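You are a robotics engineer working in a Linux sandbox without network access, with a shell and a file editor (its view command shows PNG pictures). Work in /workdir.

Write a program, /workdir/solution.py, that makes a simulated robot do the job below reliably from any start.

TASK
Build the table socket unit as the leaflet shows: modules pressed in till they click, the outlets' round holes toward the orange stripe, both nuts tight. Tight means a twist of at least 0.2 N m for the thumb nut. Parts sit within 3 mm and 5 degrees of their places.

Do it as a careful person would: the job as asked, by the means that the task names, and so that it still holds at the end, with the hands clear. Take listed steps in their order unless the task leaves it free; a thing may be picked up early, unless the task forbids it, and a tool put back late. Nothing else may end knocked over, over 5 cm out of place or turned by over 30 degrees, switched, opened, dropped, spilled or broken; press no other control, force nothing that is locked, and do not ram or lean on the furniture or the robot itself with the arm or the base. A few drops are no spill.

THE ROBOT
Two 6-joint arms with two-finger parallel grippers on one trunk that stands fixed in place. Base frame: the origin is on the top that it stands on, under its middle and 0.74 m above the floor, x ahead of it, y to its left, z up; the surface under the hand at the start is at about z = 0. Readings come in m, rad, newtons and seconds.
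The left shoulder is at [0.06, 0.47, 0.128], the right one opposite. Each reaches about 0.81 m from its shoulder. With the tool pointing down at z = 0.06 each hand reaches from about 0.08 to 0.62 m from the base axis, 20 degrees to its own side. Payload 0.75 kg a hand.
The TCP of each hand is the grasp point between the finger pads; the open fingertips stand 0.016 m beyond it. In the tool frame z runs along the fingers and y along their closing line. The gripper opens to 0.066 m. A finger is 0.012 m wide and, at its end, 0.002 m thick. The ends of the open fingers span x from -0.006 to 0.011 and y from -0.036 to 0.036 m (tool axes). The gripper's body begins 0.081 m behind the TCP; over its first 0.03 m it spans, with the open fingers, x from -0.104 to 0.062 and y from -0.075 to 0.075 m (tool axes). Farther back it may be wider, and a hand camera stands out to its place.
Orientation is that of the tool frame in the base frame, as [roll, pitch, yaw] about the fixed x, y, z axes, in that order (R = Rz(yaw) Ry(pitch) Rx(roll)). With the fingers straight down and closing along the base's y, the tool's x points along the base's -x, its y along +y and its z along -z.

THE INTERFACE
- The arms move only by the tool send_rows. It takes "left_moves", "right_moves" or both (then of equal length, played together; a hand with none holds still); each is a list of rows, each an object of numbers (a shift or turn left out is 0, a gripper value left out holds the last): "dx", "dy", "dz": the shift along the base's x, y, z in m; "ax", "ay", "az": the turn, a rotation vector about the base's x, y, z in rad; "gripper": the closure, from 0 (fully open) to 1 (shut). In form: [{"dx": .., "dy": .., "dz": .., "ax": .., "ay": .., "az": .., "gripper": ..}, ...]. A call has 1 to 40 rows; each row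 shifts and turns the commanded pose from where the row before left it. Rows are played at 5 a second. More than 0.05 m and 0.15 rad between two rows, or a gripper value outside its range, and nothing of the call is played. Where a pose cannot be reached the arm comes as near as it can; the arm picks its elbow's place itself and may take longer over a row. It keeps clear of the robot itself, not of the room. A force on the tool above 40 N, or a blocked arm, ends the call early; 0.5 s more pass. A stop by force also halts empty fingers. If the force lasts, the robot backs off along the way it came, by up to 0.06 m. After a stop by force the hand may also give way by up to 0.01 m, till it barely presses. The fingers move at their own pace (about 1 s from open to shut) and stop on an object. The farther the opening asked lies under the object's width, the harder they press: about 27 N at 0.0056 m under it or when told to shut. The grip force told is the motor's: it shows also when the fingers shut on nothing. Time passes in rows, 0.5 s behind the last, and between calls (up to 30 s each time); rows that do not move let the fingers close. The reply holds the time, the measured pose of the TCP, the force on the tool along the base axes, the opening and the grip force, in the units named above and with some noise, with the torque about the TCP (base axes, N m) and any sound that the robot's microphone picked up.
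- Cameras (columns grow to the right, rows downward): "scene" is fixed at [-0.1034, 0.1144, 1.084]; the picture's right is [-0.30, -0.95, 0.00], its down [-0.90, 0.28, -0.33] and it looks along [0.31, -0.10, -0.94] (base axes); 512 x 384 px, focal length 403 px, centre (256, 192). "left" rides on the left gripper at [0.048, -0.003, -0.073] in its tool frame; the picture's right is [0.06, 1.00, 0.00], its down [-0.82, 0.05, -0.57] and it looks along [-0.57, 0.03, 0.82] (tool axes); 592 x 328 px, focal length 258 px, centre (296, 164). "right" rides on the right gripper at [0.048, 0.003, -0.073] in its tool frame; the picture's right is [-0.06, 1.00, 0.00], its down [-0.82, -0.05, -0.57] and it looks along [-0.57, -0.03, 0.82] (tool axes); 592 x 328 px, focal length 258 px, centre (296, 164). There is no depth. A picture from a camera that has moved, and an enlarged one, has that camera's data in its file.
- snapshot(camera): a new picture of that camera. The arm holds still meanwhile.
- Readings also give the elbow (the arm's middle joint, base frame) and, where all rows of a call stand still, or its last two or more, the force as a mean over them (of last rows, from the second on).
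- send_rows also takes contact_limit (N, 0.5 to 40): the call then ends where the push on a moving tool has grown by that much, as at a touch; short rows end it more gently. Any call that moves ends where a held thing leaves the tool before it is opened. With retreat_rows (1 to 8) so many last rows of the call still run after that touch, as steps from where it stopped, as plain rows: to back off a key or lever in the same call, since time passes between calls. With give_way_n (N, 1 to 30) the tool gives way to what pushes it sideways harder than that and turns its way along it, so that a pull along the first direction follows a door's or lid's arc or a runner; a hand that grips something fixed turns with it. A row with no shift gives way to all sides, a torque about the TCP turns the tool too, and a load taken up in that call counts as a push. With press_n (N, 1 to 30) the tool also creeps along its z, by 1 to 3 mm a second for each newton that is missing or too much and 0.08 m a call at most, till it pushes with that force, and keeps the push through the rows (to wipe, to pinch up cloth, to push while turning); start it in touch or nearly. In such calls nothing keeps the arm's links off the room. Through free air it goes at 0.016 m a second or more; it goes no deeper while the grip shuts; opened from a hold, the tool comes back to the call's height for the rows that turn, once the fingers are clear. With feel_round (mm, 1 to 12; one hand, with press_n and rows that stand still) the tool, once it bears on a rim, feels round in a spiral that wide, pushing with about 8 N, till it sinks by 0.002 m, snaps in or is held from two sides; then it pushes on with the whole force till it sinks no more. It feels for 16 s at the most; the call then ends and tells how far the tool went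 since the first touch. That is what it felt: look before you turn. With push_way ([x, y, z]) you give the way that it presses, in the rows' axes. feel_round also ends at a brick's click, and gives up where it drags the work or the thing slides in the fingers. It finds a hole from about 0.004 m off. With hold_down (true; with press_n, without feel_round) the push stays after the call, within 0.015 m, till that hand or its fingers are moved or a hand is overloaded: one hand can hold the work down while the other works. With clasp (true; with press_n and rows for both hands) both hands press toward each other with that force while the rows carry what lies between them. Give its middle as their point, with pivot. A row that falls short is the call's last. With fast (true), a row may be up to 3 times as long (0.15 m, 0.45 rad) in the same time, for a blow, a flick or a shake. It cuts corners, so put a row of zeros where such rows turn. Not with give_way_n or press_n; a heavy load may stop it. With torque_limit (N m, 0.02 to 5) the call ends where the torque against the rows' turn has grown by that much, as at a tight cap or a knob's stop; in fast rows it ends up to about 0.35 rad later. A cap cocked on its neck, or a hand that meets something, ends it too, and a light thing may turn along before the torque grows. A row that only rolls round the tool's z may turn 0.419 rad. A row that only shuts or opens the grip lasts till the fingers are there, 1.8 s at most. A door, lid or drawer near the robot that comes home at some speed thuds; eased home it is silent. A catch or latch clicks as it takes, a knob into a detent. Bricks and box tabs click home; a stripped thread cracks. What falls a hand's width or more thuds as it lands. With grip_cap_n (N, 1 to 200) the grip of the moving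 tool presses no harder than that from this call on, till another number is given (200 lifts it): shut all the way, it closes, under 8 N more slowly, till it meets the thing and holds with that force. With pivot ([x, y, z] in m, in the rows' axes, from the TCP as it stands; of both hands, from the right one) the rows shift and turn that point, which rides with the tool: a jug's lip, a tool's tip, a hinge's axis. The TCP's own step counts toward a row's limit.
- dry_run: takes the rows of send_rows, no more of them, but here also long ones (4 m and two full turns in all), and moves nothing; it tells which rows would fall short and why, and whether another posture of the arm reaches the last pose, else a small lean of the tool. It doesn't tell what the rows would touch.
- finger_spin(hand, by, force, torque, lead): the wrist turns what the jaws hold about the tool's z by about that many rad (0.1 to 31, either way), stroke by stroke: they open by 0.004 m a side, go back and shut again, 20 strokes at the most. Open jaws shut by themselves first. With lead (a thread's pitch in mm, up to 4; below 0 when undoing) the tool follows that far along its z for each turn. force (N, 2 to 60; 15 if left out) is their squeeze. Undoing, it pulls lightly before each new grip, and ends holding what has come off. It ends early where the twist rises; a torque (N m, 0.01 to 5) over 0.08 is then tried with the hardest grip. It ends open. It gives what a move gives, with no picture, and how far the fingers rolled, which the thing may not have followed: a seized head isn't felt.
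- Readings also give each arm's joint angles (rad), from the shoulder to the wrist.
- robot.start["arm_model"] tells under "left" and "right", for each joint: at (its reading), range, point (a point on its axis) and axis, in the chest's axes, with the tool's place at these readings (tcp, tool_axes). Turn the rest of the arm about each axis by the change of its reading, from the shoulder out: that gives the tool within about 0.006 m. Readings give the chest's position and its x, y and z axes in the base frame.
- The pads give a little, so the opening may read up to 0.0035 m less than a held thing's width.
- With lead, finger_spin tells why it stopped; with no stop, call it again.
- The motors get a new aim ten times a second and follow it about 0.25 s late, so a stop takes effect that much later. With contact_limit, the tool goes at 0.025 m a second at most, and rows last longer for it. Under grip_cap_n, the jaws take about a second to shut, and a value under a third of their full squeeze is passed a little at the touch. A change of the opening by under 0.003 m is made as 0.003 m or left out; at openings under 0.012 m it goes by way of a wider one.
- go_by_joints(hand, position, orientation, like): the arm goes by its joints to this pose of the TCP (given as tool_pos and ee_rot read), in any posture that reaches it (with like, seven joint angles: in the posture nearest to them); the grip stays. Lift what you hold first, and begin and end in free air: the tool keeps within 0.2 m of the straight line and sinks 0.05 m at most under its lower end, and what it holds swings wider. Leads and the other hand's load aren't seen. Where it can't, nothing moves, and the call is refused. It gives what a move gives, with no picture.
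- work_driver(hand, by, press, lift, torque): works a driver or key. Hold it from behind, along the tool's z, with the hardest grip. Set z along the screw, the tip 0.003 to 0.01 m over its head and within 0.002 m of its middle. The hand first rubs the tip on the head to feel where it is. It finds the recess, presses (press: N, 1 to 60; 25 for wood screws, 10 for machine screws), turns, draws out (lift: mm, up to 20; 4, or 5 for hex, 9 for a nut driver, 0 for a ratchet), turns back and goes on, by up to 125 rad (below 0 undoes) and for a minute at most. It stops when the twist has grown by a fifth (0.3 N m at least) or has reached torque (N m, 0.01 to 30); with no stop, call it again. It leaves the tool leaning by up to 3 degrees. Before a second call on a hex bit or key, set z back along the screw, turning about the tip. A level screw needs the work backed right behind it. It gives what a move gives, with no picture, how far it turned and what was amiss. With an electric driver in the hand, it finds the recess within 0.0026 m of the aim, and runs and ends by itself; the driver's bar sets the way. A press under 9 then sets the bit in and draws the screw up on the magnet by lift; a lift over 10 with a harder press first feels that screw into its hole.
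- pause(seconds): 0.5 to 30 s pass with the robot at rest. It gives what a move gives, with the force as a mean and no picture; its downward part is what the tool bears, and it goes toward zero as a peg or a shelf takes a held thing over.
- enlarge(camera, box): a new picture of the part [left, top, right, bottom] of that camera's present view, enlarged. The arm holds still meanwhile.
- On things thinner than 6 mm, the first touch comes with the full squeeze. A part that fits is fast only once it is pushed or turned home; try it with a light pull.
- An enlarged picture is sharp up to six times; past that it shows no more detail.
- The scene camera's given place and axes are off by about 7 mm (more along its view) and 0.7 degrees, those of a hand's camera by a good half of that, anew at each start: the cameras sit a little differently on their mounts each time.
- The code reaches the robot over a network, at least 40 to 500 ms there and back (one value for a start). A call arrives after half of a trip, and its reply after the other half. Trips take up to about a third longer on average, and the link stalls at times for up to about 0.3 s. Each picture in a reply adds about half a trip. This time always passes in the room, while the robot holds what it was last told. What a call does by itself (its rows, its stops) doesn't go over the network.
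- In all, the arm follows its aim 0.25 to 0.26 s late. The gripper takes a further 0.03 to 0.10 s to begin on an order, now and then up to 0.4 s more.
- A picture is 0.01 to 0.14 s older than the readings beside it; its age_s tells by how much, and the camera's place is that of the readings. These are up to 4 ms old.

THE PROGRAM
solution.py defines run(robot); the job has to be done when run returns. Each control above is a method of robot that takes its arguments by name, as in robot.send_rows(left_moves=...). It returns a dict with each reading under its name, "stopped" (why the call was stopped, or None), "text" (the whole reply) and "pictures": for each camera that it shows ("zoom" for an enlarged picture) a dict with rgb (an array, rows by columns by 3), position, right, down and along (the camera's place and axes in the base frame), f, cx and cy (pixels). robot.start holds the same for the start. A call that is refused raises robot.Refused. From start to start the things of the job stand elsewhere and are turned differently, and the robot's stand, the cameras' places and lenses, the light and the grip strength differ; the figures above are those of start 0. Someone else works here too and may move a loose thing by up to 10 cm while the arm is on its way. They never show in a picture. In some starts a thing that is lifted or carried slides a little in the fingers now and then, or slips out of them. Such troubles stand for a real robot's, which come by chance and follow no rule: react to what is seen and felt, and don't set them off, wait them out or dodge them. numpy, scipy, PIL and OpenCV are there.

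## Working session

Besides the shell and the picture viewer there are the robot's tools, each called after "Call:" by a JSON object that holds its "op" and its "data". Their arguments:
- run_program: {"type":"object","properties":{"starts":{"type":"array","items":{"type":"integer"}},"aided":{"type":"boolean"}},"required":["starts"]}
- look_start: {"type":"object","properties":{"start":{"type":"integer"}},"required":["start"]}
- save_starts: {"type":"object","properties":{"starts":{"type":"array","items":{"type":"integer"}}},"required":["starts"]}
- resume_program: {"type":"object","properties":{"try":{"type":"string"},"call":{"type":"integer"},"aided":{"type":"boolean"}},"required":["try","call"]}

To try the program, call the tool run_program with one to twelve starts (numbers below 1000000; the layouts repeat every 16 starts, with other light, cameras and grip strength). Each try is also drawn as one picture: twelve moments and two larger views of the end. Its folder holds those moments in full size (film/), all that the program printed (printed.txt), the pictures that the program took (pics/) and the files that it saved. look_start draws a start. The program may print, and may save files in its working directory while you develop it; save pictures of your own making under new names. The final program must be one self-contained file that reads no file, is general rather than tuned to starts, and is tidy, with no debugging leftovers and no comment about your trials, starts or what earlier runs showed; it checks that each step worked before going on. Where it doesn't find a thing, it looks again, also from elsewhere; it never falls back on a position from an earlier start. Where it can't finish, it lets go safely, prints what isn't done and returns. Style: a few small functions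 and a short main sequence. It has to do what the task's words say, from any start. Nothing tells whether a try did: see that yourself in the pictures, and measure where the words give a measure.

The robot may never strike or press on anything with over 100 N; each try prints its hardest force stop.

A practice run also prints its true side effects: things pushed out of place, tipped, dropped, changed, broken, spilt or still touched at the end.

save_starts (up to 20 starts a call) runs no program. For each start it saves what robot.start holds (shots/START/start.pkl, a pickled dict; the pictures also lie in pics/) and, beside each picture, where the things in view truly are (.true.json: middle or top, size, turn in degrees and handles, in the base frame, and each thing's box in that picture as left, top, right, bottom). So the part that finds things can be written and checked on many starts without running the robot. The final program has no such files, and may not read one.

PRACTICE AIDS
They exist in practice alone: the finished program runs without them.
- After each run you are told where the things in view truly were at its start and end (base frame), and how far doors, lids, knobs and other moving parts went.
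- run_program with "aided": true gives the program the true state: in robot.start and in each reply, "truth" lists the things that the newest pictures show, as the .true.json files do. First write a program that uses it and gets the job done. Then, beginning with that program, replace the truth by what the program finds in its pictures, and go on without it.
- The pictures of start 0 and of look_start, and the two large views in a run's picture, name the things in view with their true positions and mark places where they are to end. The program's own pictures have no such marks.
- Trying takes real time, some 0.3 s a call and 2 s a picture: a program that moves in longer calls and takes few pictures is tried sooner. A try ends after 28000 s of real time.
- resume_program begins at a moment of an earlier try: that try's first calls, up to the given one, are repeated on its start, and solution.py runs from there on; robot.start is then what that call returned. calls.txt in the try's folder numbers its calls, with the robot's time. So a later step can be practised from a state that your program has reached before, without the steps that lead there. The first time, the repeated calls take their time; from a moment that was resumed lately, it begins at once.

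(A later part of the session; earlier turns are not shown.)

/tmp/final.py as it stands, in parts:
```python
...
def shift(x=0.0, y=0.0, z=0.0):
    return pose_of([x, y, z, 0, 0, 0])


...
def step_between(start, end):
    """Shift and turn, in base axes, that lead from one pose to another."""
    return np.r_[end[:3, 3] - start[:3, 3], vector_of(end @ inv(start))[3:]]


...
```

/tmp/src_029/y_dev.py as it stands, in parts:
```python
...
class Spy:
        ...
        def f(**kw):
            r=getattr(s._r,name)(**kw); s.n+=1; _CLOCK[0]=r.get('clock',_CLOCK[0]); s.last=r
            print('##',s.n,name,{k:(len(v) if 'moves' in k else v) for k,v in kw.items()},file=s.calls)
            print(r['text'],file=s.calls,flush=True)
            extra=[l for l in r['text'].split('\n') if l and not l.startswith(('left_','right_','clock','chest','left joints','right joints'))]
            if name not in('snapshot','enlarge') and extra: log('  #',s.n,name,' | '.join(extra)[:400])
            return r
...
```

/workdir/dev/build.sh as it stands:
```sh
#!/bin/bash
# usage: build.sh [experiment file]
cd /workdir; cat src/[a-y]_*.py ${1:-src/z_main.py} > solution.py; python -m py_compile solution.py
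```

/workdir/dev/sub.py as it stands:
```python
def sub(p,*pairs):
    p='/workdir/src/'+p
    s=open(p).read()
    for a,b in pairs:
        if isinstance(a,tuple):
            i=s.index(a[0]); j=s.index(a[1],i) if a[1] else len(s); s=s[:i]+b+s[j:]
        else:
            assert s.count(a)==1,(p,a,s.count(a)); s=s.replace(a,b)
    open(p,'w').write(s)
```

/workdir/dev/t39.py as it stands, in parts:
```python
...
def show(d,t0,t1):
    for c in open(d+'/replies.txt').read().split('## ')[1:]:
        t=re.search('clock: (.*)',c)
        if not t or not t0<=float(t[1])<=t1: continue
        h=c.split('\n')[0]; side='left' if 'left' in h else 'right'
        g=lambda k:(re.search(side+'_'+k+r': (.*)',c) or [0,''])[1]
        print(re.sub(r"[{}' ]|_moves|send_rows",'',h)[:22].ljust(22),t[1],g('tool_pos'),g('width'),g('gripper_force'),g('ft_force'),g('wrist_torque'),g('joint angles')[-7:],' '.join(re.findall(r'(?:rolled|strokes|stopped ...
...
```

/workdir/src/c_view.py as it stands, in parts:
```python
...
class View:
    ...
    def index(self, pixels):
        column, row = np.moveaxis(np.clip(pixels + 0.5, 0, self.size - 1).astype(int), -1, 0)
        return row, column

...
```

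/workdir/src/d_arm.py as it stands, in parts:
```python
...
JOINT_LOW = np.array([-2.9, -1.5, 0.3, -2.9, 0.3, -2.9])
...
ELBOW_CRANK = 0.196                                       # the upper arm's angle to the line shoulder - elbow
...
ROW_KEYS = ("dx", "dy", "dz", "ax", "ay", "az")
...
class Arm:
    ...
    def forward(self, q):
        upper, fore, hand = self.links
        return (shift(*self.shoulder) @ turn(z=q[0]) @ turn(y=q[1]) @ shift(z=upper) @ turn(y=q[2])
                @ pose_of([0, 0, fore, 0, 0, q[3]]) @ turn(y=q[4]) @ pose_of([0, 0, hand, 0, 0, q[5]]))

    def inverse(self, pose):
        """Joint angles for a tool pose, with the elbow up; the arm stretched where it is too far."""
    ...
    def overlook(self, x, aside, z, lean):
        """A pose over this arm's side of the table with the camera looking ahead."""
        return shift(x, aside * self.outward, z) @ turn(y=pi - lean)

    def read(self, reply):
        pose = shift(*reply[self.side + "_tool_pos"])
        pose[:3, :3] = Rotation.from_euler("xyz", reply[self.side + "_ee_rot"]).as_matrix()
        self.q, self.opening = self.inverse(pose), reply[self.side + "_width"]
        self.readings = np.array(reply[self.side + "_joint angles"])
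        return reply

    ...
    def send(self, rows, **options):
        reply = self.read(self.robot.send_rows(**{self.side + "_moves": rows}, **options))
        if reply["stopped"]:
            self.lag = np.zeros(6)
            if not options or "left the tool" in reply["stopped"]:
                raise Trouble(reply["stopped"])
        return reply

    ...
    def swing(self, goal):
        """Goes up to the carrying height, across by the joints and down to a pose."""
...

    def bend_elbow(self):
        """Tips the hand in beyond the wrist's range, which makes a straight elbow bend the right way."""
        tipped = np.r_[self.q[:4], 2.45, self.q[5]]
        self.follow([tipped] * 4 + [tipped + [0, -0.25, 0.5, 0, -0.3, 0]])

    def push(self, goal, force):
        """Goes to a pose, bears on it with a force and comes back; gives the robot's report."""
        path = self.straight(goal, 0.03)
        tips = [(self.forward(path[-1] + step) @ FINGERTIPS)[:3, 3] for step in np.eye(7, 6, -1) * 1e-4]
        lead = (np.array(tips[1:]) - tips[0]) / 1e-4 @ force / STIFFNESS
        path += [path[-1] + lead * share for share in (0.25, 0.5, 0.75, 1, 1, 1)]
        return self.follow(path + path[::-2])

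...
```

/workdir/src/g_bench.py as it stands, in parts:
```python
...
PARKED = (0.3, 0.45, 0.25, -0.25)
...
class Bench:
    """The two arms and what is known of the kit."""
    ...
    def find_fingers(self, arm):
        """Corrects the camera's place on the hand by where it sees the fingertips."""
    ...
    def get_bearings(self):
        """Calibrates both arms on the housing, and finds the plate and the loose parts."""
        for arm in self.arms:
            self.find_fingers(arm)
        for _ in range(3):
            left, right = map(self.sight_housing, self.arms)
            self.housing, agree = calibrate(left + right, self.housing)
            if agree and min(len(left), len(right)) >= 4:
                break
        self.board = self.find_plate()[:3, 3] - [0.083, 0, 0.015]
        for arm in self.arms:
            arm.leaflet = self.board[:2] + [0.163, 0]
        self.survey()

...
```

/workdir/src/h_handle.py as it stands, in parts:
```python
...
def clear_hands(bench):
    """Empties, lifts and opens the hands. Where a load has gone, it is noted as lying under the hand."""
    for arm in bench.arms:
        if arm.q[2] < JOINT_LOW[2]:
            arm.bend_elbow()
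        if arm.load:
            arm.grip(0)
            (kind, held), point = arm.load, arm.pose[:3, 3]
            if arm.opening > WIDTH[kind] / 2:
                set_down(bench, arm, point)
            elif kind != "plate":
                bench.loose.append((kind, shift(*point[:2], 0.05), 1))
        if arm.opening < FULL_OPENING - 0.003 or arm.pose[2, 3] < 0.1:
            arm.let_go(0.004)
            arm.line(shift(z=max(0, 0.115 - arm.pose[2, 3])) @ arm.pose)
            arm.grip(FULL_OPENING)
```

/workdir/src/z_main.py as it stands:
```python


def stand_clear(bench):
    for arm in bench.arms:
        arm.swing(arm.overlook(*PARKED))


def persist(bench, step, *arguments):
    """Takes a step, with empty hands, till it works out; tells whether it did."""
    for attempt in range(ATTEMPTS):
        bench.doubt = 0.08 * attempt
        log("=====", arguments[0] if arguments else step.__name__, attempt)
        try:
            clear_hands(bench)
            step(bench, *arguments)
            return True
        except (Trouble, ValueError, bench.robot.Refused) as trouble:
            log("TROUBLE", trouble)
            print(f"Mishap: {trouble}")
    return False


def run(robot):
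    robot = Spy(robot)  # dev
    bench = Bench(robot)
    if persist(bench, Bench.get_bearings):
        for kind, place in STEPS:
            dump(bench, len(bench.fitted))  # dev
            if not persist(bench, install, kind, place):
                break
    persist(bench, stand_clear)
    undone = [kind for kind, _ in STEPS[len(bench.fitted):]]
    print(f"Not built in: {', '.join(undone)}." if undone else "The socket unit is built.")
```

Call:
{"op": "run_program", "data": {"starts": [204,348,1], "aided": true}}

```text
start 204: the program ran to its end; ended at 28 s after 9 calls; force stops 0; side effects: none; picture: runs/043_start204/film.png
truly, at the start (base frame, m): socket housing middle [0.259, -0.074, 0.038], turned -89.0 degrees; face plate middle [0.42, -0.07, 0.03], turned -89.0 degrees; fuse module middle [0.474, -0.383, 0.027], turned 87.0 degrees; outlet module middle [0.457, 0.239, 0.027], turned 76.0 degrees; outlet module middle [0.358, -0.26, 0.027], turned -125.0 degrees; outlet module middle [0.181, 0.306, 0.025], turned -63.0 degrees; charger module middle [0.242, -0.285, 0.027], turned 6.0 degrees; video module middle [0.21, 0.118, 0.027], turned -5.0 degrees; network module middle [0.317, 0.137, 0.027], turned -103.0 degrees; audio module middle [0.393, -0.431, 0.027], turned 125.0 degrees; thumb nut middle [0.406, 0.16, 0.018], turned -89.0 degrees; thumb nut middle [0.388, -0.366, 0.018], turned 128.0 degrees; socket kit board middle [0.337, -0.072, 0.009], turned -89.0 degrees; socket unit leaflet middle [0.617, -0.054, 0.133], turned -89.0 degrees
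truly, at the end (base frame, m): socket housing middle [0.259, -0.074, 0.038], turned -89.0 degrees; face plate middle [0.42, -0.07, 0.03], turned -89.0 degrees; fuse module middle [0.474, -0.383, 0.027], turned 87.0 degrees; outlet module middle [0.457, 0.239, 0.027], turned 76.0 degrees; outlet module middle [0.358, -0.26, 0.027], turned -125.0 degrees; outlet module middle [0.181, 0.306, 0.025], turned -63.0 degrees; charger module middle [0.242, -0.285, 0.027], turned 6.0 degrees; video module middle [0.21, 0.118, 0.027], turned -5.0 degrees; network module middle [0.317, 0.137, 0.027], turned -103.0 degrees; audio module middle [0.393, -0.431, 0.027], turned 125.0 degrees; thumb nut middle [0.406, 0.16, 0.018], turned -89.0 degrees; thumb nut middle [0.388, -0.366, 0.018], turned 128.0 degrees; socket kit board middle [0.337, -0.072, 0.009], turned -89.0 degrees
[-1.12  1.03  0.04 -0.    2.08 -1.11] [1.12 0.87 0.   0.17 0.   2.12 1.11] [0.2884, 0.0004, 0.2301]
   trouble the left arm fell short
bent [1.12 0.85 0.   0.24 0.   2.21 1.11] [-1.12  1.04  0.04 -0.    2.21 -1.11] [ 278.6    20.9   225.2    -0.34 -175.77  -11.76]
parked [ 0.04 -0.23  0.    1.73  0.04  1.89  0.04] [-0.04 -0.04  1.54 -0.04  1.89 -0.05] [ 298.    454.8   261.1     0.23 -165.49    2.03]
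back [1.12 0.84 0.   0.26 0.01 2.08 1.11]
stuck? [ 0.06 -0.23  0.    1.75  0.03  1.87  0.07] [-0.06 -0.03  1.56 -0.03  1.87 -0.07] [ 300.2   449.4   254.      0.51 -165.62    1.09]
back [1.12 0.84 0.   0.26 0.   2.08 1.11]
stuck? [ 0.06 -0.23  0.    1.75  0.03  1.87  0.07] [-0.06 -0.03  1.55 -0.03  1.87 -0.06] [ 300.5   449.8   254.6     0.13 -165.73    1.45]

start 348: the program ran to its end; ended at 8 s after 3 calls; force stops 0; side effects: none; picture: runs/043_start348/film.png
truly, at the start (base frame, m): socket housing middle [0.259, -0.074, 0.038], turned -89.0 degrees; face plate middle [0.42, -0.07, 0.03], turned -89.0 degrees; fuse module middle [0.474, -0.383, 0.027], turned 87.0 degrees; outlet module middle [0.457, 0.239, 0.027], turned 76.0 degrees; outlet module middle [0.358, -0.26, 0.027], turned -125.0 degrees; charger module middle [0.242, -0.285, 0.027], turned 6.0 degrees; video module middle [0.21, 0.118, 0.027], turned -5.0 degrees; network module middle [0.317, 0.137, 0.027], turned -103.0 degrees; audio module middle [0.393, -0.431, 0.027], turned 125.0 degrees; thumb nut middle [0.406, 0.16, 0.018], turned -89.0 degrees; thumb nut middle [0.388, -0.366, 0.018], turned 128.0 degrees; socket kit board middle [0.337, -0.072, 0.009], turned -89.0 degrees; socket unit leaflet middle [0.617, -0.054, 0.133], turned -89.0 degrees
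truly, at the end (base frame, m): socket housing middle [0.259, -0.074, 0.038], turned -89.0 degrees; face plate middle [0.42, -0.07, 0.03], turned -89.0 degrees; fuse module middle [0.474, -0.383, 0.027], turned 87.0 degrees; outlet module middle [0.457, 0.239, 0.027], turned 76.0 degrees; outlet module middle [0.358, -0.26, 0.027], turned -125.0 degrees; outlet module middle [0.181, 0.306, 0.025], turned -63.0 degrees; charger module middle [0.242, -0.285, 0.027], turned 6.0 degrees; video module middle [0.21, 0.118, 0.027], turned -5.0 degrees; network module middle [0.317, 0.137, 0.027], turned -103.0 degrees; audio module middle [0.393, -0.431, 0.027], turned 125.0 degrees; thumb nut middle [0.406, 0.16, 0.018], turned -89.0 degrees; thumb nut middle [0.388, -0.366, 0.018], turned 128.0 degrees; socket kit board middle [0.337, -0.072, 0.009], turned -89.0 degrees
[-1.1   0.91  0.17 -0.    2.08 -1.1 ] [1.1  0.72 0.   0.36 0.   2.08 1.09] [0.2875, 0.0224, 0.2581]
   trouble the left arm fell short
bent [1.1  0.73 0.   0.32 0.   2.19 1.09] [-1.1   0.94  0.11 -0.    2.2  -1.1 ] [ 279.6    37.7   261.8    -0.51 -177.14   -8.04]
parked [ 0.06 -0.23  0.    1.76  0.02  1.87  0.06] [-0.06 -0.03  1.56 -0.02  1.87 -0.06] [ 298.9   451.8   251.2     0.13 -165.1     0.71]

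start 1: the program ran to its end; ended at 8 s after 3 calls; force stops 0; side effects: none; picture: runs/043_start1/film.png
truly, at the start (base frame, m): socket housing middle [0.262, 0.022, 0.038], turned -90.0 degrees; face plate middle [0.423, 0.022, 0.03], turned -90.0 degrees; fuse module middle [0.22, -0.251, 0.027], turned -9.0 degrees; outlet module middle [0.252, 0.215, 0.027], turned 115.0 degrees; outlet module middle [0.325, -0.188, 0.027], turned -98.0 degrees; outlet module middle [0.432, 0.32, 0.027], turned 67.0 degrees; charger module middle [0.449, -0.305, 0.027], turned 69.0 degrees; video module middle [0.278, 0.401, 0.025], turned -75.0 degrees; network module middle [0.325, 0.232, 0.027], turned -104.0 degrees; audio module middle [0.332, -0.298, 0.027], turned 113.0 degrees; thumb nut middle [0.345, 0.367, 0.018], turned 105.0 degrees; thumb nut middle [0.468, -0.201, 0.018], turned 53.0 degrees; socket kit board middle [0.34, 0.022, 0.009], turned -90.0 degrees; socket unit leaflet middle [0.616, 0.045, 0.133], turned -89.0 degrees
truly, at the end (base frame, m): socket housing middle [0.262, 0.022, 0.038], turned -90.0 degrees; face plate middle [0.423, 0.022, 0.03], turned -90.0 degrees; fuse module middle [0.22, -0.251, 0.027], turned -9.0 degrees; outlet module middle [0.252, 0.215, 0.027], turned 115.0 degrees; outlet module middle [0.325, -0.188, 0.027], turned -98.0 degrees; outlet module middle [0.432, 0.32, 0.027], turned 67.0 degrees; charger module middle [0.449, -0.305, 0.027], turned 69.0 degrees; video module middle [0.278, 0.401, 0.025], turned -75.0 degrees; network module middle [0.325, 0.232, 0.027], turned -104.0 degrees; audio module middle [0.332, -0.298, 0.027], turned 113.0 degrees; thumb nut middle [0.345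, 0.367, 0.018], turned 105.0 degrees; thumb nut middle [0.468, -0.201, 0.018], turned 53.0 degrees
[-0.98  0.96  0.17 -0.    2.03 -0.97] [0.98 0.77 0.   0.36 0.   2.03 0.97] [0.3507, 0.0402, 0.2307]
   trouble the left arm fell short
bent [ 0.98  0.79  0.    0.29 -0.    2.18  0.97] [-0.98  0.99  0.09  0.    2.18 -0.97] [ 338.4    58.6   238.4    -0.34 -176.01   -8.77]
parked [ 0.07 -0.22  0.    1.77  0.02  1.85  0.07] [-0.07 -0.02  1.57 -0.02  1.85 -0.07] [ 300.9   448.7   247.7     0.01 -164.99    0.29]
```

```bash
cd /workdir && cat runs/043_start204/replies.txt | cut -c1-400 | grep -v right_ | head -42; cat runs/043_start1/replies.txt | cut -c1-400 | grep -v right_ | head -22
```

```text
## 1 send_rows {'left_moves': 8}
clock: 1.2
left_tool_pos: [0.2786, 0.0209, 0.2252]
left_ee_rot: [3.008, -0.067, -3.141]
left_ft_force: [1.0, -2.3, -0.3]
left_wrist_torque: [0.05, 0.08, -0.02]
left_width: 0.066
left_gripper_force: 0.0
left_joint angles: [1.117, 0.846, 0.0, 0.237, 0.002, 2.208, 1.112]
left_elbow: [0.1761, 0.233, 0.2821]
left hand out of reach, approached as far as the arm can: row 2 (row 2: joint 5 at its end (1 is at the shoulder); short by 0.022 m and 0.122 rad)
left joints allow a turn about the tool's z of: [4.014, -1.92]
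chest position: [-0.0002, -0.0, 0.1281]
chest axes: [[1.0, 0.0, 0.0], [0.0, 1.0, 0.0], [0.0, 0.0, 1.0]]
## 2 send_rows {'left_moves': 18}
clock: 5.7
left_tool_pos: [0.298, 0.4548, 0.2611]
left_ee_rot: [-3.117, -0.253, -3.142]
left_ft_force: [2.9, -0.3, 1.8]
left_mean force: [2.69, 0.04, 1.47]
left_wrist_torque: [0.05, 0.13, -0.03]
left_width: 0.066
left_gripper_force: 0.0
left_joint angles: [0.037, -0.232, 0.0, 1.733, 0.035, 1.894, 0.045]
left_elbow: [0.049, 0.4699, 0.434]
left joints allow a turn about the tool's z of: [2.967, -2.967]
chest position: [-0.0002, -0.0, 0.1281]
chest axes: [[1.0, 0.0, 0.0], [0.0, 1.0, 0.0], [0.0, 0.0, 1.0]]
clock: 8.7
left_tool_pos: [0.2977, 0.4548, 0.2609]
left_ee_rot: [-3.117, -0.253, 3.14]
left_ft_force: [2.7, -0.3, 1.9]
left_mean force: [2.76, -0.06, 1.47]
left_wrist_torque: [0.04, 0.07, 0.02]
left_width: 0.066
left_gripper_force: 0.0
left_joint angles: [0.037, -0.232, 0.0, 1.735, 0.035, 1.892, 0.044]
left_elbow: [0.049, 0.4699, 0.434]
right joints allow a turn about the tool's z of: [2.967, -2.967]
chest position: [-0.0002, -0.0, 0.1281]
chest axes: [[1.0, 0.0, 0.0], [0.0, 1.0, 0.0], [0.0, 0.0, 1.0]]
## 4 go_by_joints {'hand': 'left', 'position': [0.2884, 0.0004, 0.2301], 'orientation': [3.129, -0.008, 3.137], 'like': [1.117, 0.867, 0.0, 0.168, 0.003, 2.122, 1.114]}
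## 1 send_rows {'left_moves': 8}
clock: 0.8
left_tool_pos: [0.3384, 0.0586, 0.2384]
left_ee_rot: [3.042, -0.066, 3.141]
left_ft_force: [-1.0, 3.1, -1.7]
left_wrist_torque: [-0.09, -0.01, -0.03]
left_width: 0.066
left_gripper_force: 0.1
left_joint angles: [0.976, 0.794, 0.0, 0.286, -0.002, 2.18, 0.972]
left_elbow: [0.2029, 0.2579, 0.296]
left hand out of reach, approached as far as the arm can: row 1 (row 1: joint 5 at its end (1 is at the shoulder); short by 0.005 m and 0.035 rad)
left joints allow a turn about the tool's z of: [4.014, -2.094]
chest position: [0.0001, 0.0, 0.1279]
chest axes: [[1.0, 0.0, 0.0], [0.0, 1.0, 0.0], [0.0, 0.0, 1.0]]
## 2 send_rows {'left_moves': 18}
clock: 5.0
left_tool_pos: [0.3009, 0.4487, 0.2477]
left_ee_rot: [-3.138, -0.262, -3.142]
left_ft_force: [3.6, -0.7, 1.6]
left_mean force: [2.58, -0.15, 1.2]
left_wrist_torque: [0.02, 0.09, 0.02]
left_width: 0.066
```

```bash
cd /workdir && python - <<'EOF'
exec(open('dev/sub.py').read())
s=open('src/d_arm.py').read()
a=s.index('    def bend_elbow'); b=s.index('    def push(')
s=s[:a]+'''    def bend_elbow(self):
        """Rows may bend a straight elbow the wrong way; tipping the hand in beyond the wrist's range sets it right."""
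        for _ in range(6):
            if self.elbow < ELBOW_CRANK + 0.03:
                step = step_between(self.forward(self.q), self.forward(self.q + [0, 0, 0, 0, 0.14, 0]))
                self.send([dict(zip(ROW_KEYS, step.tolist()))] * 2)
                self.lag = np.zeros(6)

'''+s[b:]
s=s.replace('''        self.readings = np.array(reply[self.side + "_joint angles"])
''','''        self.elbow = reply[self.side + "_joint angles"][3]
''')
open('src/d_arm.py','w').write(s)
sub('h_handle.py',('''        if arm.q[2] < JOINT_LOW[2]:
            arm.bend_elbow()
''','''        arm.bend_elbow()
'''))
EOF
cat > dev/e_elbow.py <<'EOF'


def stand_clear(bench):
    for arm in bench.arms:
        arm.swing(arm.overlook(*PARKED))


def run(robot):
    robot = Spy(robot)
    bench = Bench(robot)
    a = bench.arms[0]
    print(a.q, a.elbow, robot.start['left_tool_pos'])
    def tell(name, f):
        try: f()
        except Trouble as t: print('   trouble', t)
        print(name, a.elbow, a.q, show(a.pose))
    tell('stuck?', lambda: stand_clear(bench))
    tell('bent', a.bend_elbow)
    tell('parked', lambda: stand_clear(bench))
    tell('bent', a.bend_elbow)
    tell('parked', lambda: stand_clear(bench))
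EOF
bash dev/build.sh dev/e_elbow.py; grep -n "readings" src/*.py
```

```text
src/d_arm.py:23:    """One arm with its gripper and camera. Poses in and out are true ones, not the motors' readings."""
src/e_calib.py:7:    A sighting is an arm, its joint readings and the housing's pose in the frame of its camera.
```

Call:
{"op": "run_program", "data": {"starts": [204], "aided": true}}

```text
start 204: the program ran to its end; ended at 21 s after 15 calls; force stops 0; side effects: none; picture: runs/044_start204/film.png
truly, at the start (base frame, m): socket housing middle [0.259, -0.074, 0.038], turned -89.0 degrees; face plate middle [0.42, -0.07, 0.03], turned -89.0 degrees; fuse module middle [0.474, -0.383, 0.027], turned 87.0 degrees; outlet module middle [0.457, 0.239, 0.027], turned 76.0 degrees; outlet module middle [0.358, -0.26, 0.027], turned -125.0 degrees; outlet module middle [0.181, 0.306, 0.025], turned -63.0 degrees; charger module middle [0.242, -0.285, 0.027], turned 6.0 degrees; video module middle [0.21, 0.118, 0.027], turned -5.0 degrees; network module middle [0.317, 0.137, 0.027], turned -103.0 degrees; audio module middle [0.393, -0.431, 0.027], turned 125.0 degrees; thumb nut middle [0.406, 0.16, 0.018], turned -89.0 degrees; thumb nut middle [0.388, -0.366, 0.018], turned 128.0 degrees; socket kit board middle [0.337, -0.072, 0.009], turned -89.0 degrees; socket unit leaflet middle [0.617, -0.054, 0.133], turned -89.0 degrees
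truly, at the end (base frame, m): socket housing middle [0.259, -0.074, 0.038], turned -89.0 degrees; face plate middle [0.42, -0.07, 0.03], turned -89.0 degrees; fuse module middle [0.474, -0.383, 0.027], turned 87.0 degrees; outlet module middle [0.457, 0.239, 0.027], turned 76.0 degrees; outlet module middle [0.358, -0.26, 0.027], turned -125.0 degrees; outlet module middle [0.181, 0.306, 0.025], turned -63.0 degrees; charger module middle [0.242, -0.285, 0.027], turned 6.0 degrees; video module middle [0.21, 0.118, 0.027], turned -5.0 degrees; network module middle [0.317, 0.137, 0.027], turned -103.0 degrees; audio module middle [0.393, -0.431, 0.027], turned 125.0 degrees; thumb nut middle [0.406, 0.16, 0.018], turned -89.0 degrees; thumb nut middle [0.388, -0.366, 0.018], turned 128.0 degrees; socket kit board middle [0.337, -0.072, 0.009], turned -89.0 degrees; socket unit leaflet middle [0.617, -0.054, 0.133], turned -89.0 degrees
[-1.12  1.03  0.04 -0.    2.08 -1.11] 0.168 [0.2884, 0.0004, 0.2301]
   trouble stopped in row 18 (left hand): the arm was blocked; the commanded pose is now the measured one
stuck? 0.037 [-0.89  0.92  0.16 -0.05  2.05 -0.92] [ 372.8    66.9   256.7     0.54 -178.54    3.63]
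bent 0.04 [-0.89  0.92  0.16 -0.05  2.05 -0.92] [ 372.8    67.    256.3     0.54 -178.48    3.45]
   trouble the left arm fell short
parked 0.04 [-0.89  0.92  0.16 -0.05  2.05 -0.92] [ 372.8    67.    256.2     0.54 -178.48    3.45]
bent 0.042 [-0.89  0.92  0.15 -0.05  2.05 -0.92] [ 372.8    67.1   256.      0.45 -178.48    3.27]
   trouble the left arm fell short
parked 0.042 [-0.89  0.92  0.15 -0.05  2.05 -0.92] [ 372.8    67.1   256.      0.45 -178.48    3.27]
```

```bash
cd /workdir && cat runs/044_start204/replies.txt | cut -c1-400 | grep -E "^##|left_joint|reach|stopped|left_tool_pos" | head -42
```

```text
## 1 send_rows {'left_moves': 18}
left_tool_pos: [0.3728, 0.0669, 0.2567]
left_joint angles: [0.894, 0.88, 0.0, 0.037, 0.056, 2.21, 0.932]
stopped in row 18 (left hand): the arm was blocked; the commanded pose is now the measured one
## 2 send_rows {'left_moves': 2}
left_tool_pos: [0.3728, 0.0669, 0.2566]
left_joint angles: [0.894, 0.88, 0.0, 0.037, 0.056, 2.21, 0.932]
left hand out of reach, approached as far as the arm can: row 1 (row 1: joint 3, 5 at its end (1 is at the shoulder); short by 0.027 m and 0.14 rad)
## 3 send_rows {'left_moves': 2}
left_tool_pos: [0.3728, 0.0669, 0.2565]
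left_joint angles: [0.894, 0.88, 0.0, 0.038, 0.056, 2.21, 0.932]
left hand out of reach, approached as far as the arm can: row 1 (row 1: joint 3, 5 at its end (1 is at the shoulder); short by 0.029 m and 0.14 rad)
## 4 send_rows {'left_moves': 2}
left_tool_pos: [0.3728, 0.0669, 0.2564]
left_joint angles: [0.894, 0.88, 0.0, 0.038, 0.056, 2.21, 0.932]
left hand out of reach, approached as far as the arm can: row 1 (row 1: joint 3, 5 at its end (1 is at the shoulder); short by 0.028 m and 0.14 rad)
## 5 send_rows {'left_moves': 2}
left_tool_pos: [0.3728, 0.0669, 0.2564]
left_joint angles: [0.894, 0.88, 0.0, 0.038, 0.056, 2.21, 0.932]
left hand out of reach, approached as far as the arm can: row 1 (row 1: joint 3, 5 at its end (1 is at the shoulder); short by 0.029 m and 0.14 rad)
## 6 send_rows {'left_moves': 2}
left_tool_pos: [0.3728, 0.0669, 0.2563]
left_joint angles: [0.894, 0.88, 0.0, 0.04, 0.056, 2.21, 0.932]
left hand out of reach, approached as far as the arm can: row 1 (row 1: joint 3, 5 at its end (1 is at the shoulder); short by 0.028 m and 0.14 rad)
## 7 send_rows {'left_moves': 2}
left_tool_pos: [0.3728, 0.067, 0.2563]
left_joint angles: [0.894, 0.88, 0.0, 0.04, 0.056, 2.21, 0.932]
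left hand out of reach, approached as far as the arm can: row 1 (row 1: joint 3, 5 at its end (1 is at the shoulder); short by 0.028 m and 0.14 rad)
## 8 send_rows {'left_moves': 17}
left_tool_pos: [0.3728, 0.067, 0.2562]
left_joint angles: [0.894, 0.878, 0.0, 0.04, 0.056, 2.21, 0.932]
left hand out of reach, approached as far as the arm can: row 1 (row 1: joint 3, 5 at its end (1 is at the shoulder); short by 0.015 m and 0.017 rad)
## 9 send_rows {'left_moves': 2}
left_tool_pos: [0.3728, 0.067, 0.2562]
left_joint angles: [0.894, 0.878, 0.0, 0.04, 0.056, 2.21, 0.932]
left hand out of reach, approached as far as the arm can: row 1 (row 1: joint 3, 5 at its end (1 is at the shoulder); short by 0.028 m and 0.14 rad)
## 10 send_rows {'left_moves': 2}
left_tool_pos: [0.3728, 0.067, 0.2562]
left_joint angles: [0.894, 0.878, 0.0, 0.04, 0.056, 2.21, 0.932]
left hand out of reach, approached as far as the arm can: row 1 (row 1: joint 3, 5 at its end (1 is at the shoulder); short by 0.028 m and 0.14 rad)
## 11 send_rows {'left_moves': 2}
left_tool_pos: [0.3728, 0.067, 0.2562]
```

```bash
cd /workdir && cat > dev/e_elbow.py <<'EOF'


def stand_clear(bench):
    for arm in bench.arms:
        arm.swing(arm.overlook(*PARKED))


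def run(robot):
    robot = Spy(robot)
    bench = Bench(robot)
    a = bench.arms[0]
    print(a.q, a.elbow, robot.start['left_tool_pos'])
    def tell(name, f):
        try: r = f()
        except (Trouble, robot.Refused) as t: print('   trouble', t); r = None
        print(name, a.elbow, a.q, show(a.pose), [l[-90:] for l in r['text'].split('\n') if 'reach' in l] if r else '')
    def row(step): 
        a.lag *= 0
        return a.send([dict(zip(ROW_KEYS, list(map(float, step))))])
    def out(d):
        w = (a.pose @ shift(z=-a.links[2]))[:3, 3] - a.shoulder
        return row(np.r_[w / norm(w) * d, 0, 0, 0])
    tell('stuck?', lambda: stand_clear(bench))
    for d in (0.005, 0.005, 0.01, 0.02, 0.02, 0.04, 0.04, 0.04):
        tell(f'out {d}', lambda: out(d))
    for k in range(3):
        tell('in', lambda: out(-0.01))
    tell('parked', lambda: stand_clear(bench))
    p = a.overlook(*PARKED)
    tell('joints', lambda: a.read(robot.go_by_joints(hand='left', position=p[:3, 3].tolist(), orientation=Rotation.from_matrix(p[:3, :3]).as_euler("xyz").tolist(), like=[0.05,-0.23,0,1.75,0,1.88,0.05])))
EOF
bash dev/build.sh dev/e_elbow.py
```

```text
(no output)
```

Call:
{"op": "run_program", "data": {"starts": [204], "aided": true}}

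```text
start 204: the program ran to its end; ended at 26 s after 14 calls; force stops 0; side effects: none; picture: runs/045_start204/film.png
truly, at the start (base frame, m): socket housing middle [0.259, -0.074, 0.038], turned -89.0 degrees; face plate middle [0.42, -0.07, 0.03], turned -89.0 degrees; fuse module middle [0.474, -0.383, 0.027], turned 87.0 degrees; outlet module middle [0.457, 0.239, 0.027], turned 76.0 degrees; outlet module middle [0.358, -0.26, 0.027], turned -125.0 degrees; outlet module middle [0.181, 0.306, 0.025], turned -63.0 degrees; charger module middle [0.242, -0.285, 0.027], turned 6.0 degrees; video module middle [0.21, 0.118, 0.027], turned -5.0 degrees; network module middle [0.317, 0.137, 0.027], turned -103.0 degrees; audio module middle [0.393, -0.431, 0.027], turned 125.0 degrees; thumb nut middle [0.406, 0.16, 0.018], turned -89.0 degrees; thumb nut middle [0.388, -0.366, 0.018], turned 128.0 degrees; socket kit board middle [0.337, -0.072, 0.009], turned -89.0 degrees; socket unit leaflet middle [0.617, -0.054, 0.133], turned -89.0 degrees
truly, at the end (base frame, m): socket housing middle [0.259, -0.074, 0.038], turned -89.0 degrees; face plate middle [0.42, -0.07, 0.03], turned -89.0 degrees; fuse module middle [0.474, -0.383, 0.027], turned 87.0 degrees; outlet module middle [0.457, 0.239, 0.027], turned 76.0 degrees; outlet module middle [0.358, -0.26, 0.027], turned -125.0 degrees; outlet module middle [0.181, 0.306, 0.025], turned -63.0 degrees; charger module middle [0.242, -0.285, 0.027], turned 6.0 degrees; video module middle [0.21, 0.118, 0.027], turned -5.0 degrees; network module middle [0.317, 0.137, 0.027], turned -103.0 degrees; audio module middle [0.393, -0.431, 0.027], turned 125.0 degrees; thumb nut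 middle [0.406, 0.16, 0.018], turned -89.0 degrees; thumb nut middle [0.388, -0.366, 0.018], turned 128.0 degrees; socket kit board middle [0.337, -0.072, 0.009], turned -89.0 degrees
[-1.12  1.03  0.04 -0.    2.08 -1.11] 0.168 [0.2884, 0.0004, 0.2301]
   trouble stopped in row 18 (left hand): the arm was blocked; the commanded pose is now the measured one
stuck? 0.037 [-0.89  0.92  0.16 -0.05  2.05 -0.92] [ 372.8    66.9   256.7     0.54 -178.54    3.63] 
out 0.005 0.154 [-0.89  0.99  0.04 -0.05  2.11 -0.93] [ 374.8    64.    248.5     0.63 -177.87    2.29] ['d as far as the arm can: row 1 (row 1: the arm is stretched; short by 0.003 m and 0.0 rad)']
out 0.005 0.155 [-0.89  1.    0.03 -0.05  2.11 -0.93] [ 374.8    64.    248.6     0.63 -177.87    2.29] ['d as far as the arm can: row 1 (row 1: the arm is stretched; short by 0.004 m and 0.0 rad)']
out 0.01 0.155 [-0.89  1.    0.02 -0.05  2.12 -0.93] [ 374.8    64.1   248.8     0.63 -177.87    2.29] ['ed as far as the arm can: row 1 (row 1: the arm is stretched; short by 0.01 m and 0.0 rad)']
out 0.02 0.157 [-0.89  1.01  0.   -0.05  2.13 -0.93] [ 374.77   64.14  248.97    0.63 -177.87    2.29] ['d as far as the arm can: row 1 (row 1: the arm is stretched; short by 0.019 m and 0.0 rad)']
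out 0.02 0.157 [-0.89  1.01  0.   -0.05  2.13 -0.93] [ 374.79   64.34  249.19    0.63 -177.87    2.29] ['ed as far as the arm can: row 1 (row 1: the arm is stretched; short by 0.02 m and 0.0 rad)']
out 0.04 0.157 [-0.89  1.01  0.   -0.05  2.13 -0.93] [ 374.66   64.37  249.36    0.63 -177.87    2.29] ['can: row 1 (row 1: joint 5 at its end (1 is at the shoulder); short by 0.04 m and 0.0 rad)']
out 0.04 0.178 [-0.89  1.    0.03 -0.05  2.11 -0.93] [ 375.2    63.8   248.5     0.63 -177.87    2.46] ['ed as far as the arm can: row 1 (row 1: the arm is stretched; short by 0.04 m and 0.0 rad)']
out 0.04 0.18 [-0.89  1.    0.03 -0.05  2.11 -0.93] [ 375.1    63.8   248.6     0.63 -177.87    2.46] ['d as far as the arm can: row 1 (row 1: the arm is stretched; short by 0.039 m and 0.0 rad)']
in 0.038 [-0.89  0.92  0.16 -0.05  2.05 -0.92] [ 372.8    67.3   257.6     0.36 -178.65    3.63] []
in 0.035 [-0.89  0.91  0.16 -0.05  2.05 -0.92] [ 372.8    67.3   257.7     0.36 -178.65    3.72] []
in 0.033 [-0.89  0.91  0.16 -0.05  2.05 -0.92] [ 372.8    67.3   257.7     0.36 -178.65    3.72] []
   trouble stopped in row 17 (left hand): the arm was blocked; the commanded pose is now the measured one
parked 0.037 [-0.78  0.91  0.16 -0.05  2.05 -0.82] [ 415.5   104.8   258.5     1.17 -178.88    4.09] 
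joints 1.766 [-0.07 -0.02  1.57 -0.02  1.85 -0.07] [ 301.3  448.9  246.5   -0.2 -164.7    0.1] []
```

```bash
cd /workdir && python - <<'EOF'
exec(open('dev/sub.py').read())
s=open('src/d_arm.py').read()
a=s.index('    def bend_elbow'); b=s.index('    def push(')
s=s[:a]+'''    def go_by_joints(self, goal):
        """The way out of a stretched posture, from which rows may bend the elbow the wrong way."""
        like = np.insert(self.inverse(goal) * [-1, 1, 1, -1, 1, -1] + ELBOW_CRANK * np.array([0, -1, 1, 0, 0, 0]), 2, 0)
        self.read(self.robot.go_by_joints(hand=self.side, position=goal[:3, 3].tolist(), like=like.tolist(),
                                          orientation=Rotation.from_matrix(goal[:3, :3]).as_euler("xyz").tolist()))

'''+s[b:]
s=s.replace('''        self.elbow = reply[self.side + "_joint angles"][3]
''','')
open('src/d_arm.py','w').write(s)
sub('h_handle.py',('''        arm.bend_elbow()
''',''))
sub('g_bench.py',('''        for arm in self.arms:
            self.find_fingers(arm)
''','''        for arm in self.arms:
            if arm.q[2] < JOINT_LOW[2]:
                arm.go_by_joints(arm.overlook(*PARKED))
            self.find_fingers(arm)
'''))
EOF
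cat > dev/e_elbow.py <<'EOF'


def run(robot):
    robot = Spy(robot)
    bench = Bench(robot)
    for arm in bench.arms:
        if arm.q[2] < JOINT_LOW[2]:
            arm.go_by_joints(arm.overlook(*PARKED))
            print('parked', arm.q, show(arm.pose))
        bench.find_fingers(arm)
        print('fingers', arm.q, show(arm.pose))
EOF
bash dev/build.sh dev/e_elbow.py; awk 'length>120' src/d_arm.py
```

```text
(no output)
```

Call:
{"op": "run_program", "data": {"starts": [204,348,1,304], "aided": true}}

```text
start 204: the program ran to its end; ended at 12 s after 6 calls; force stops 0; side effects: none; picture: runs/046_start204/film.png
truly, at the start (base frame, m): socket housing middle [0.259, -0.074, 0.038], turned -89.0 degrees; face plate middle [0.42, -0.07, 0.03], turned -89.0 degrees; fuse module middle [0.474, -0.383, 0.027], turned 87.0 degrees; outlet module middle [0.457, 0.239, 0.027], turned 76.0 degrees; outlet module middle [0.358, -0.26, 0.027], turned -125.0 degrees; outlet module middle [0.181, 0.306, 0.025], turned -63.0 degrees; charger module middle [0.242, -0.285, 0.027], turned 6.0 degrees; video module middle [0.21, 0.118, 0.027], turned -5.0 degrees; network module middle [0.317, 0.137, 0.027], turned -103.0 degrees; audio module middle [0.393, -0.431, 0.027], turned 125.0 degrees; thumb nut middle [0.406, 0.16, 0.018], turned -89.0 degrees; thumb nut middle [0.388, -0.366, 0.018], turned 128.0 degrees; socket kit board middle [0.337, -0.072, 0.009], turned -89.0 degrees; socket unit leaflet middle [0.617, -0.054, 0.133], turned -89.0 degrees
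truly, at the end (base frame, m): socket housing middle [0.259, -0.074, 0.038], turned -89.0 degrees; face plate middle [0.42, -0.07, 0.03], turned -89.0 degrees; fuse module middle [0.474, -0.383, 0.027], turned 87.0 degrees; outlet module middle [0.457, 0.239, 0.027], turned 76.0 degrees; outlet module middle [0.358, -0.26, 0.027], turned -125.0 degrees; outlet module middle [0.181, 0.306, 0.025], turned -63.0 degrees; charger module middle [0.242, -0.285, 0.027], turned 6.0 degrees; video module middle [0.21, 0.118, 0.027], turned -5.0 degrees; network module middle [0.317, 0.137, 0.027], turned -103.0 degrees; audio module middle [0.393, -0.431, 0.027], turned 125.0 degrees; thumb nut middle [0.406, 0.16, 0.018], turned -89.0 degrees; thumb nut middle [0.388, -0.366, 0.018], turned 128.0 degrees; socket kit board middle [0.337, -0.072, 0.009], turned -89.0 degrees
parked [-0.07 -0.02  1.57 -0.02  1.85 -0.08] [ 301.5   449.7   246.7     0.08 -164.76   -0.36]
fingers [-0.2   0.02  1.56 -0.04  1.77 -0.2 ] [ 318.    409.6   237.6    -0.17 -168.08   -0.32]
fingers [0.2  0.02 1.54 0.04 1.78 0.2 ] [ 319.2  -410.6   241.1    -0.1  -168.31    0.29]

start 348: the program ran to its end; ended at 10 s after 6 calls; force stops 0; side effects: none; picture: runs/046_start348/film.png
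truly, at the start (base frame, m): socket housing middle [0.259, -0.074, 0.038], turned -89.0 degrees; face plate middle [0.42, -0.07, 0.03], turned -89.0 degrees; fuse module middle [0.474, -0.383, 0.027], turned 87.0 degrees; outlet module middle [0.457, 0.239, 0.027], turned 76.0 degrees; outlet module middle [0.358, -0.26, 0.027], turned -125.0 degrees; charger module middle [0.242, -0.285, 0.027], turned 6.0 degrees; video module middle [0.21, 0.118, 0.027], turned -5.0 degrees; network module middle [0.317, 0.137, 0.027], turned -103.0 degrees; audio module middle [0.393, -0.431, 0.027], turned 125.0 degrees; thumb nut middle [0.406, 0.16, 0.018], turned -89.0 degrees; thumb nut middle [0.388, -0.366, 0.018], turned 128.0 degrees; socket kit board middle [0.337, -0.072, 0.009], turned -89.0 degrees; socket unit leaflet middle [0.617, -0.054, 0.133], turned -89.0 degrees
truly, at the end (base frame, m): socket housing middle [0.259, -0.074, 0.038], turned -89.0 degrees; face plate middle [0.42, -0.07, 0.03], turned -89.0 degrees; fuse module middle [0.474, -0.383, 0.027], turned 87.0 degrees; outlet module middle [0.457, 0.239, 0.027], turned 76.0 degrees; outlet module middle [0.358, -0.26, 0.027], turned -125.0 degrees; outlet module middle [0.181, 0.306, 0.025], turned -63.0 degrees; charger module middle [0.242, -0.285, 0.027], turned 6.0 degrees; video module middle [0.21, 0.118, 0.027], turned -5.0 degrees; network module middle [0.317, 0.137, 0.027], turned -103.0 degrees; audio module middle [0.393, -0.431, 0.027], turned 125.0 degrees; thumb nut middle [0.406, 0.16, 0.018], turned -89.0 degrees; thumb nut middle [0.388, -0.366, 0.018], turned 128.0 degrees; socket kit board middle [0.337, -0.072, 0.009], turned -89.0 degrees
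parked [-0.07 -0.01  1.57 -0.01  1.86 -0.08] [ 301.5   449.5   246.2    -0.02 -164.59   -0.54]
fingers [-0.2   0.01  1.56 -0.04  1.77 -0.2 ] [ 317.5   410.1   238.4    -0.44 -168.42    0.25]
fingers [0.2  0.02 1.54 0.04 1.78 0.21] [ 319.   -410.1   240.1    -0.54 -168.08    0.08]

start 1: the program ran to its end; ended at 9 s after 6 calls; force stops 0; side effects: none; picture: runs/046_start1/film.png
truly, at the start (base frame, m): socket housing middle [0.262, 0.022, 0.038], turned -90.0 degrees; face plate middle [0.423, 0.022, 0.03], turned -90.0 degrees; fuse module middle [0.22, -0.251, 0.027], turned -9.0 degrees; outlet module middle [0.252, 0.215, 0.027], turned 115.0 degrees; outlet module middle [0.325, -0.188, 0.027], turned -98.0 degrees; outlet module middle [0.432, 0.32, 0.027], turned 67.0 degrees; charger module middle [0.449, -0.305, 0.027], turned 69.0 degrees; video module middle [0.278, 0.401, 0.025], turned -75.0 degrees; network module middle [0.325, 0.232, 0.027], turned -104.0 degrees; audio module middle [0.332, -0.298, 0.027], turned 113.0 degrees; thumb nut middle [0.345, 0.367, 0.018], turned 105.0 degrees; thumb nut middle [0.468, -0.201, 0.018], turned 53.0 degrees; socket kit board middle [0.34, 0.022, 0.009], turned -90.0 degrees; socket unit leaflet middle [0.616, 0.045, 0.133], turned -89.0 degrees
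truly, at the end (base frame, m): socket housing middle [0.262, 0.022, 0.038], turned -90.0 degrees; face plate middle [0.423, 0.022, 0.03], turned -90.0 degrees; fuse module middle [0.22, -0.251, 0.027], turned -9.0 degrees; outlet module middle [0.252, 0.215, 0.027], turned 115.0 degrees; outlet module middle [0.325, -0.188, 0.027], turned -98.0 degrees; outlet module middle [0.432, 0.32, 0.027], turned 67.0 degrees; charger module middle [0.449, -0.305, 0.027], turned 69.0 degrees; video module middle [0.278, 0.401, 0.025], turned -75.0 degrees; network module middle [0.325, 0.232, 0.027], turned -104.0 degrees; audio module middle [0.332, -0.298, 0.027], turned 113.0 degrees; thumb nut middle [0.345, 0.367, 0.018], turned 105.0 degrees
parked [-0.07 -0.01  1.57 -0.02  1.86 -0.07] [ 301.9   449.9   245.9     0.09 -164.42   -0.28]
fingers [-0.2   0.    1.56 -0.04  1.77 -0.2 ] [ 315.8   409.8   239.5    -0.31 -168.54   -0.08]
fingers [0.19 0.01 1.55 0.04 1.78 0.19] [ 317.2  -411.8   239.4     0.48 -168.08    0.18]

start 304: the program ran to its end; ended at 11 s after 6 calls; force stops 0; side effects: none; picture: runs/046_start304/film.png
truly, at the start (base frame, m): socket housing middle [0.212, -0.028, 0.038], turned -90.0 degrees; face plate middle [0.373, -0.028, 0.03], turned -90.0 degrees; fuse module middle [0.35, -0.365, 0.027], turned 158.0 degrees; outlet module middle [0.197, 0.269, 0.027], turned -39.0 degrees; outlet module middle [0.275, -0.238, 0.027], turned -98.0 degrees; outlet module middle [0.217, 0.353, 0.024], turned -162.0 degrees; charger module middle [0.132, -0.287, 0.025], turned 176.0 degrees; video module middle [0.318, 0.31, 0.027], turned 109.0 degrees; network module middle [0.323, 0.183, 0.027], turned -136.0 degrees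; audio module middle [0.244, -0.384, 0.027], turned 99.0 degrees; thumb nut middle [0.131, 0.259, 0.014], turned 167.0 degrees; thumb nut middle [0.439, -0.274, 0.018], turned -166.0 degrees; socket kit board middle [0.29, -0.028, 0.009], turned -90.0 degrees; socket unit leaflet middle [0.559, -0.018, 0.133], turned -91.0 degrees
truly, at the end (base frame, m): socket housing middle [0.212, -0.028, 0.038], turned -90.0 degrees; face plate middle [0.373, -0.028, 0.03], turned -90.0 degrees; fuse module middle [0.35, -0.365, 0.027], turned 158.0 degrees; outlet module middle [0.197, 0.269, 0.027], turned -39.0 degrees; outlet module middle [0.275, -0.238, 0.027], turned -98.0 degrees; outlet module middle [0.217, 0.353, 0.024], turned -162.0 degrees; charger module middle [0.132, -0.287, 0.025], turned 176.0 degrees; video module middle [0.318, 0.31, 0.027], turned 109.0 degrees; network module middle [0.323, 0.183, 0.027], turned -136.0 degrees; audio module middle [0.244, -0.384, 0.027], turned 99.0 degrees; thumb nut middle [0.131, 0.259, 0.014], turned 167.0 degrees; thumb nut middle [0.439, -0.274, 0.018], turned -166.0 degrees; socket kit board middle [0.29, -0.028, 0.009], turned -90.0 degrees
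parked [-0.07 -0.02  1.57 -0.01  1.85 -0.08] [ 301.    449.3   246.3     0.07 -164.7    -0.44]
fingers [-0.19  0.02  1.55 -0.04  1.77 -0.19] [ 319.    411.    239.2    -0.26 -168.37    0.36]
fingers [0.2  0.03 1.55 0.04 1.78 0.2 ] [ 319.6  -409.9   238.1     0.08 -167.91    0.39]
```

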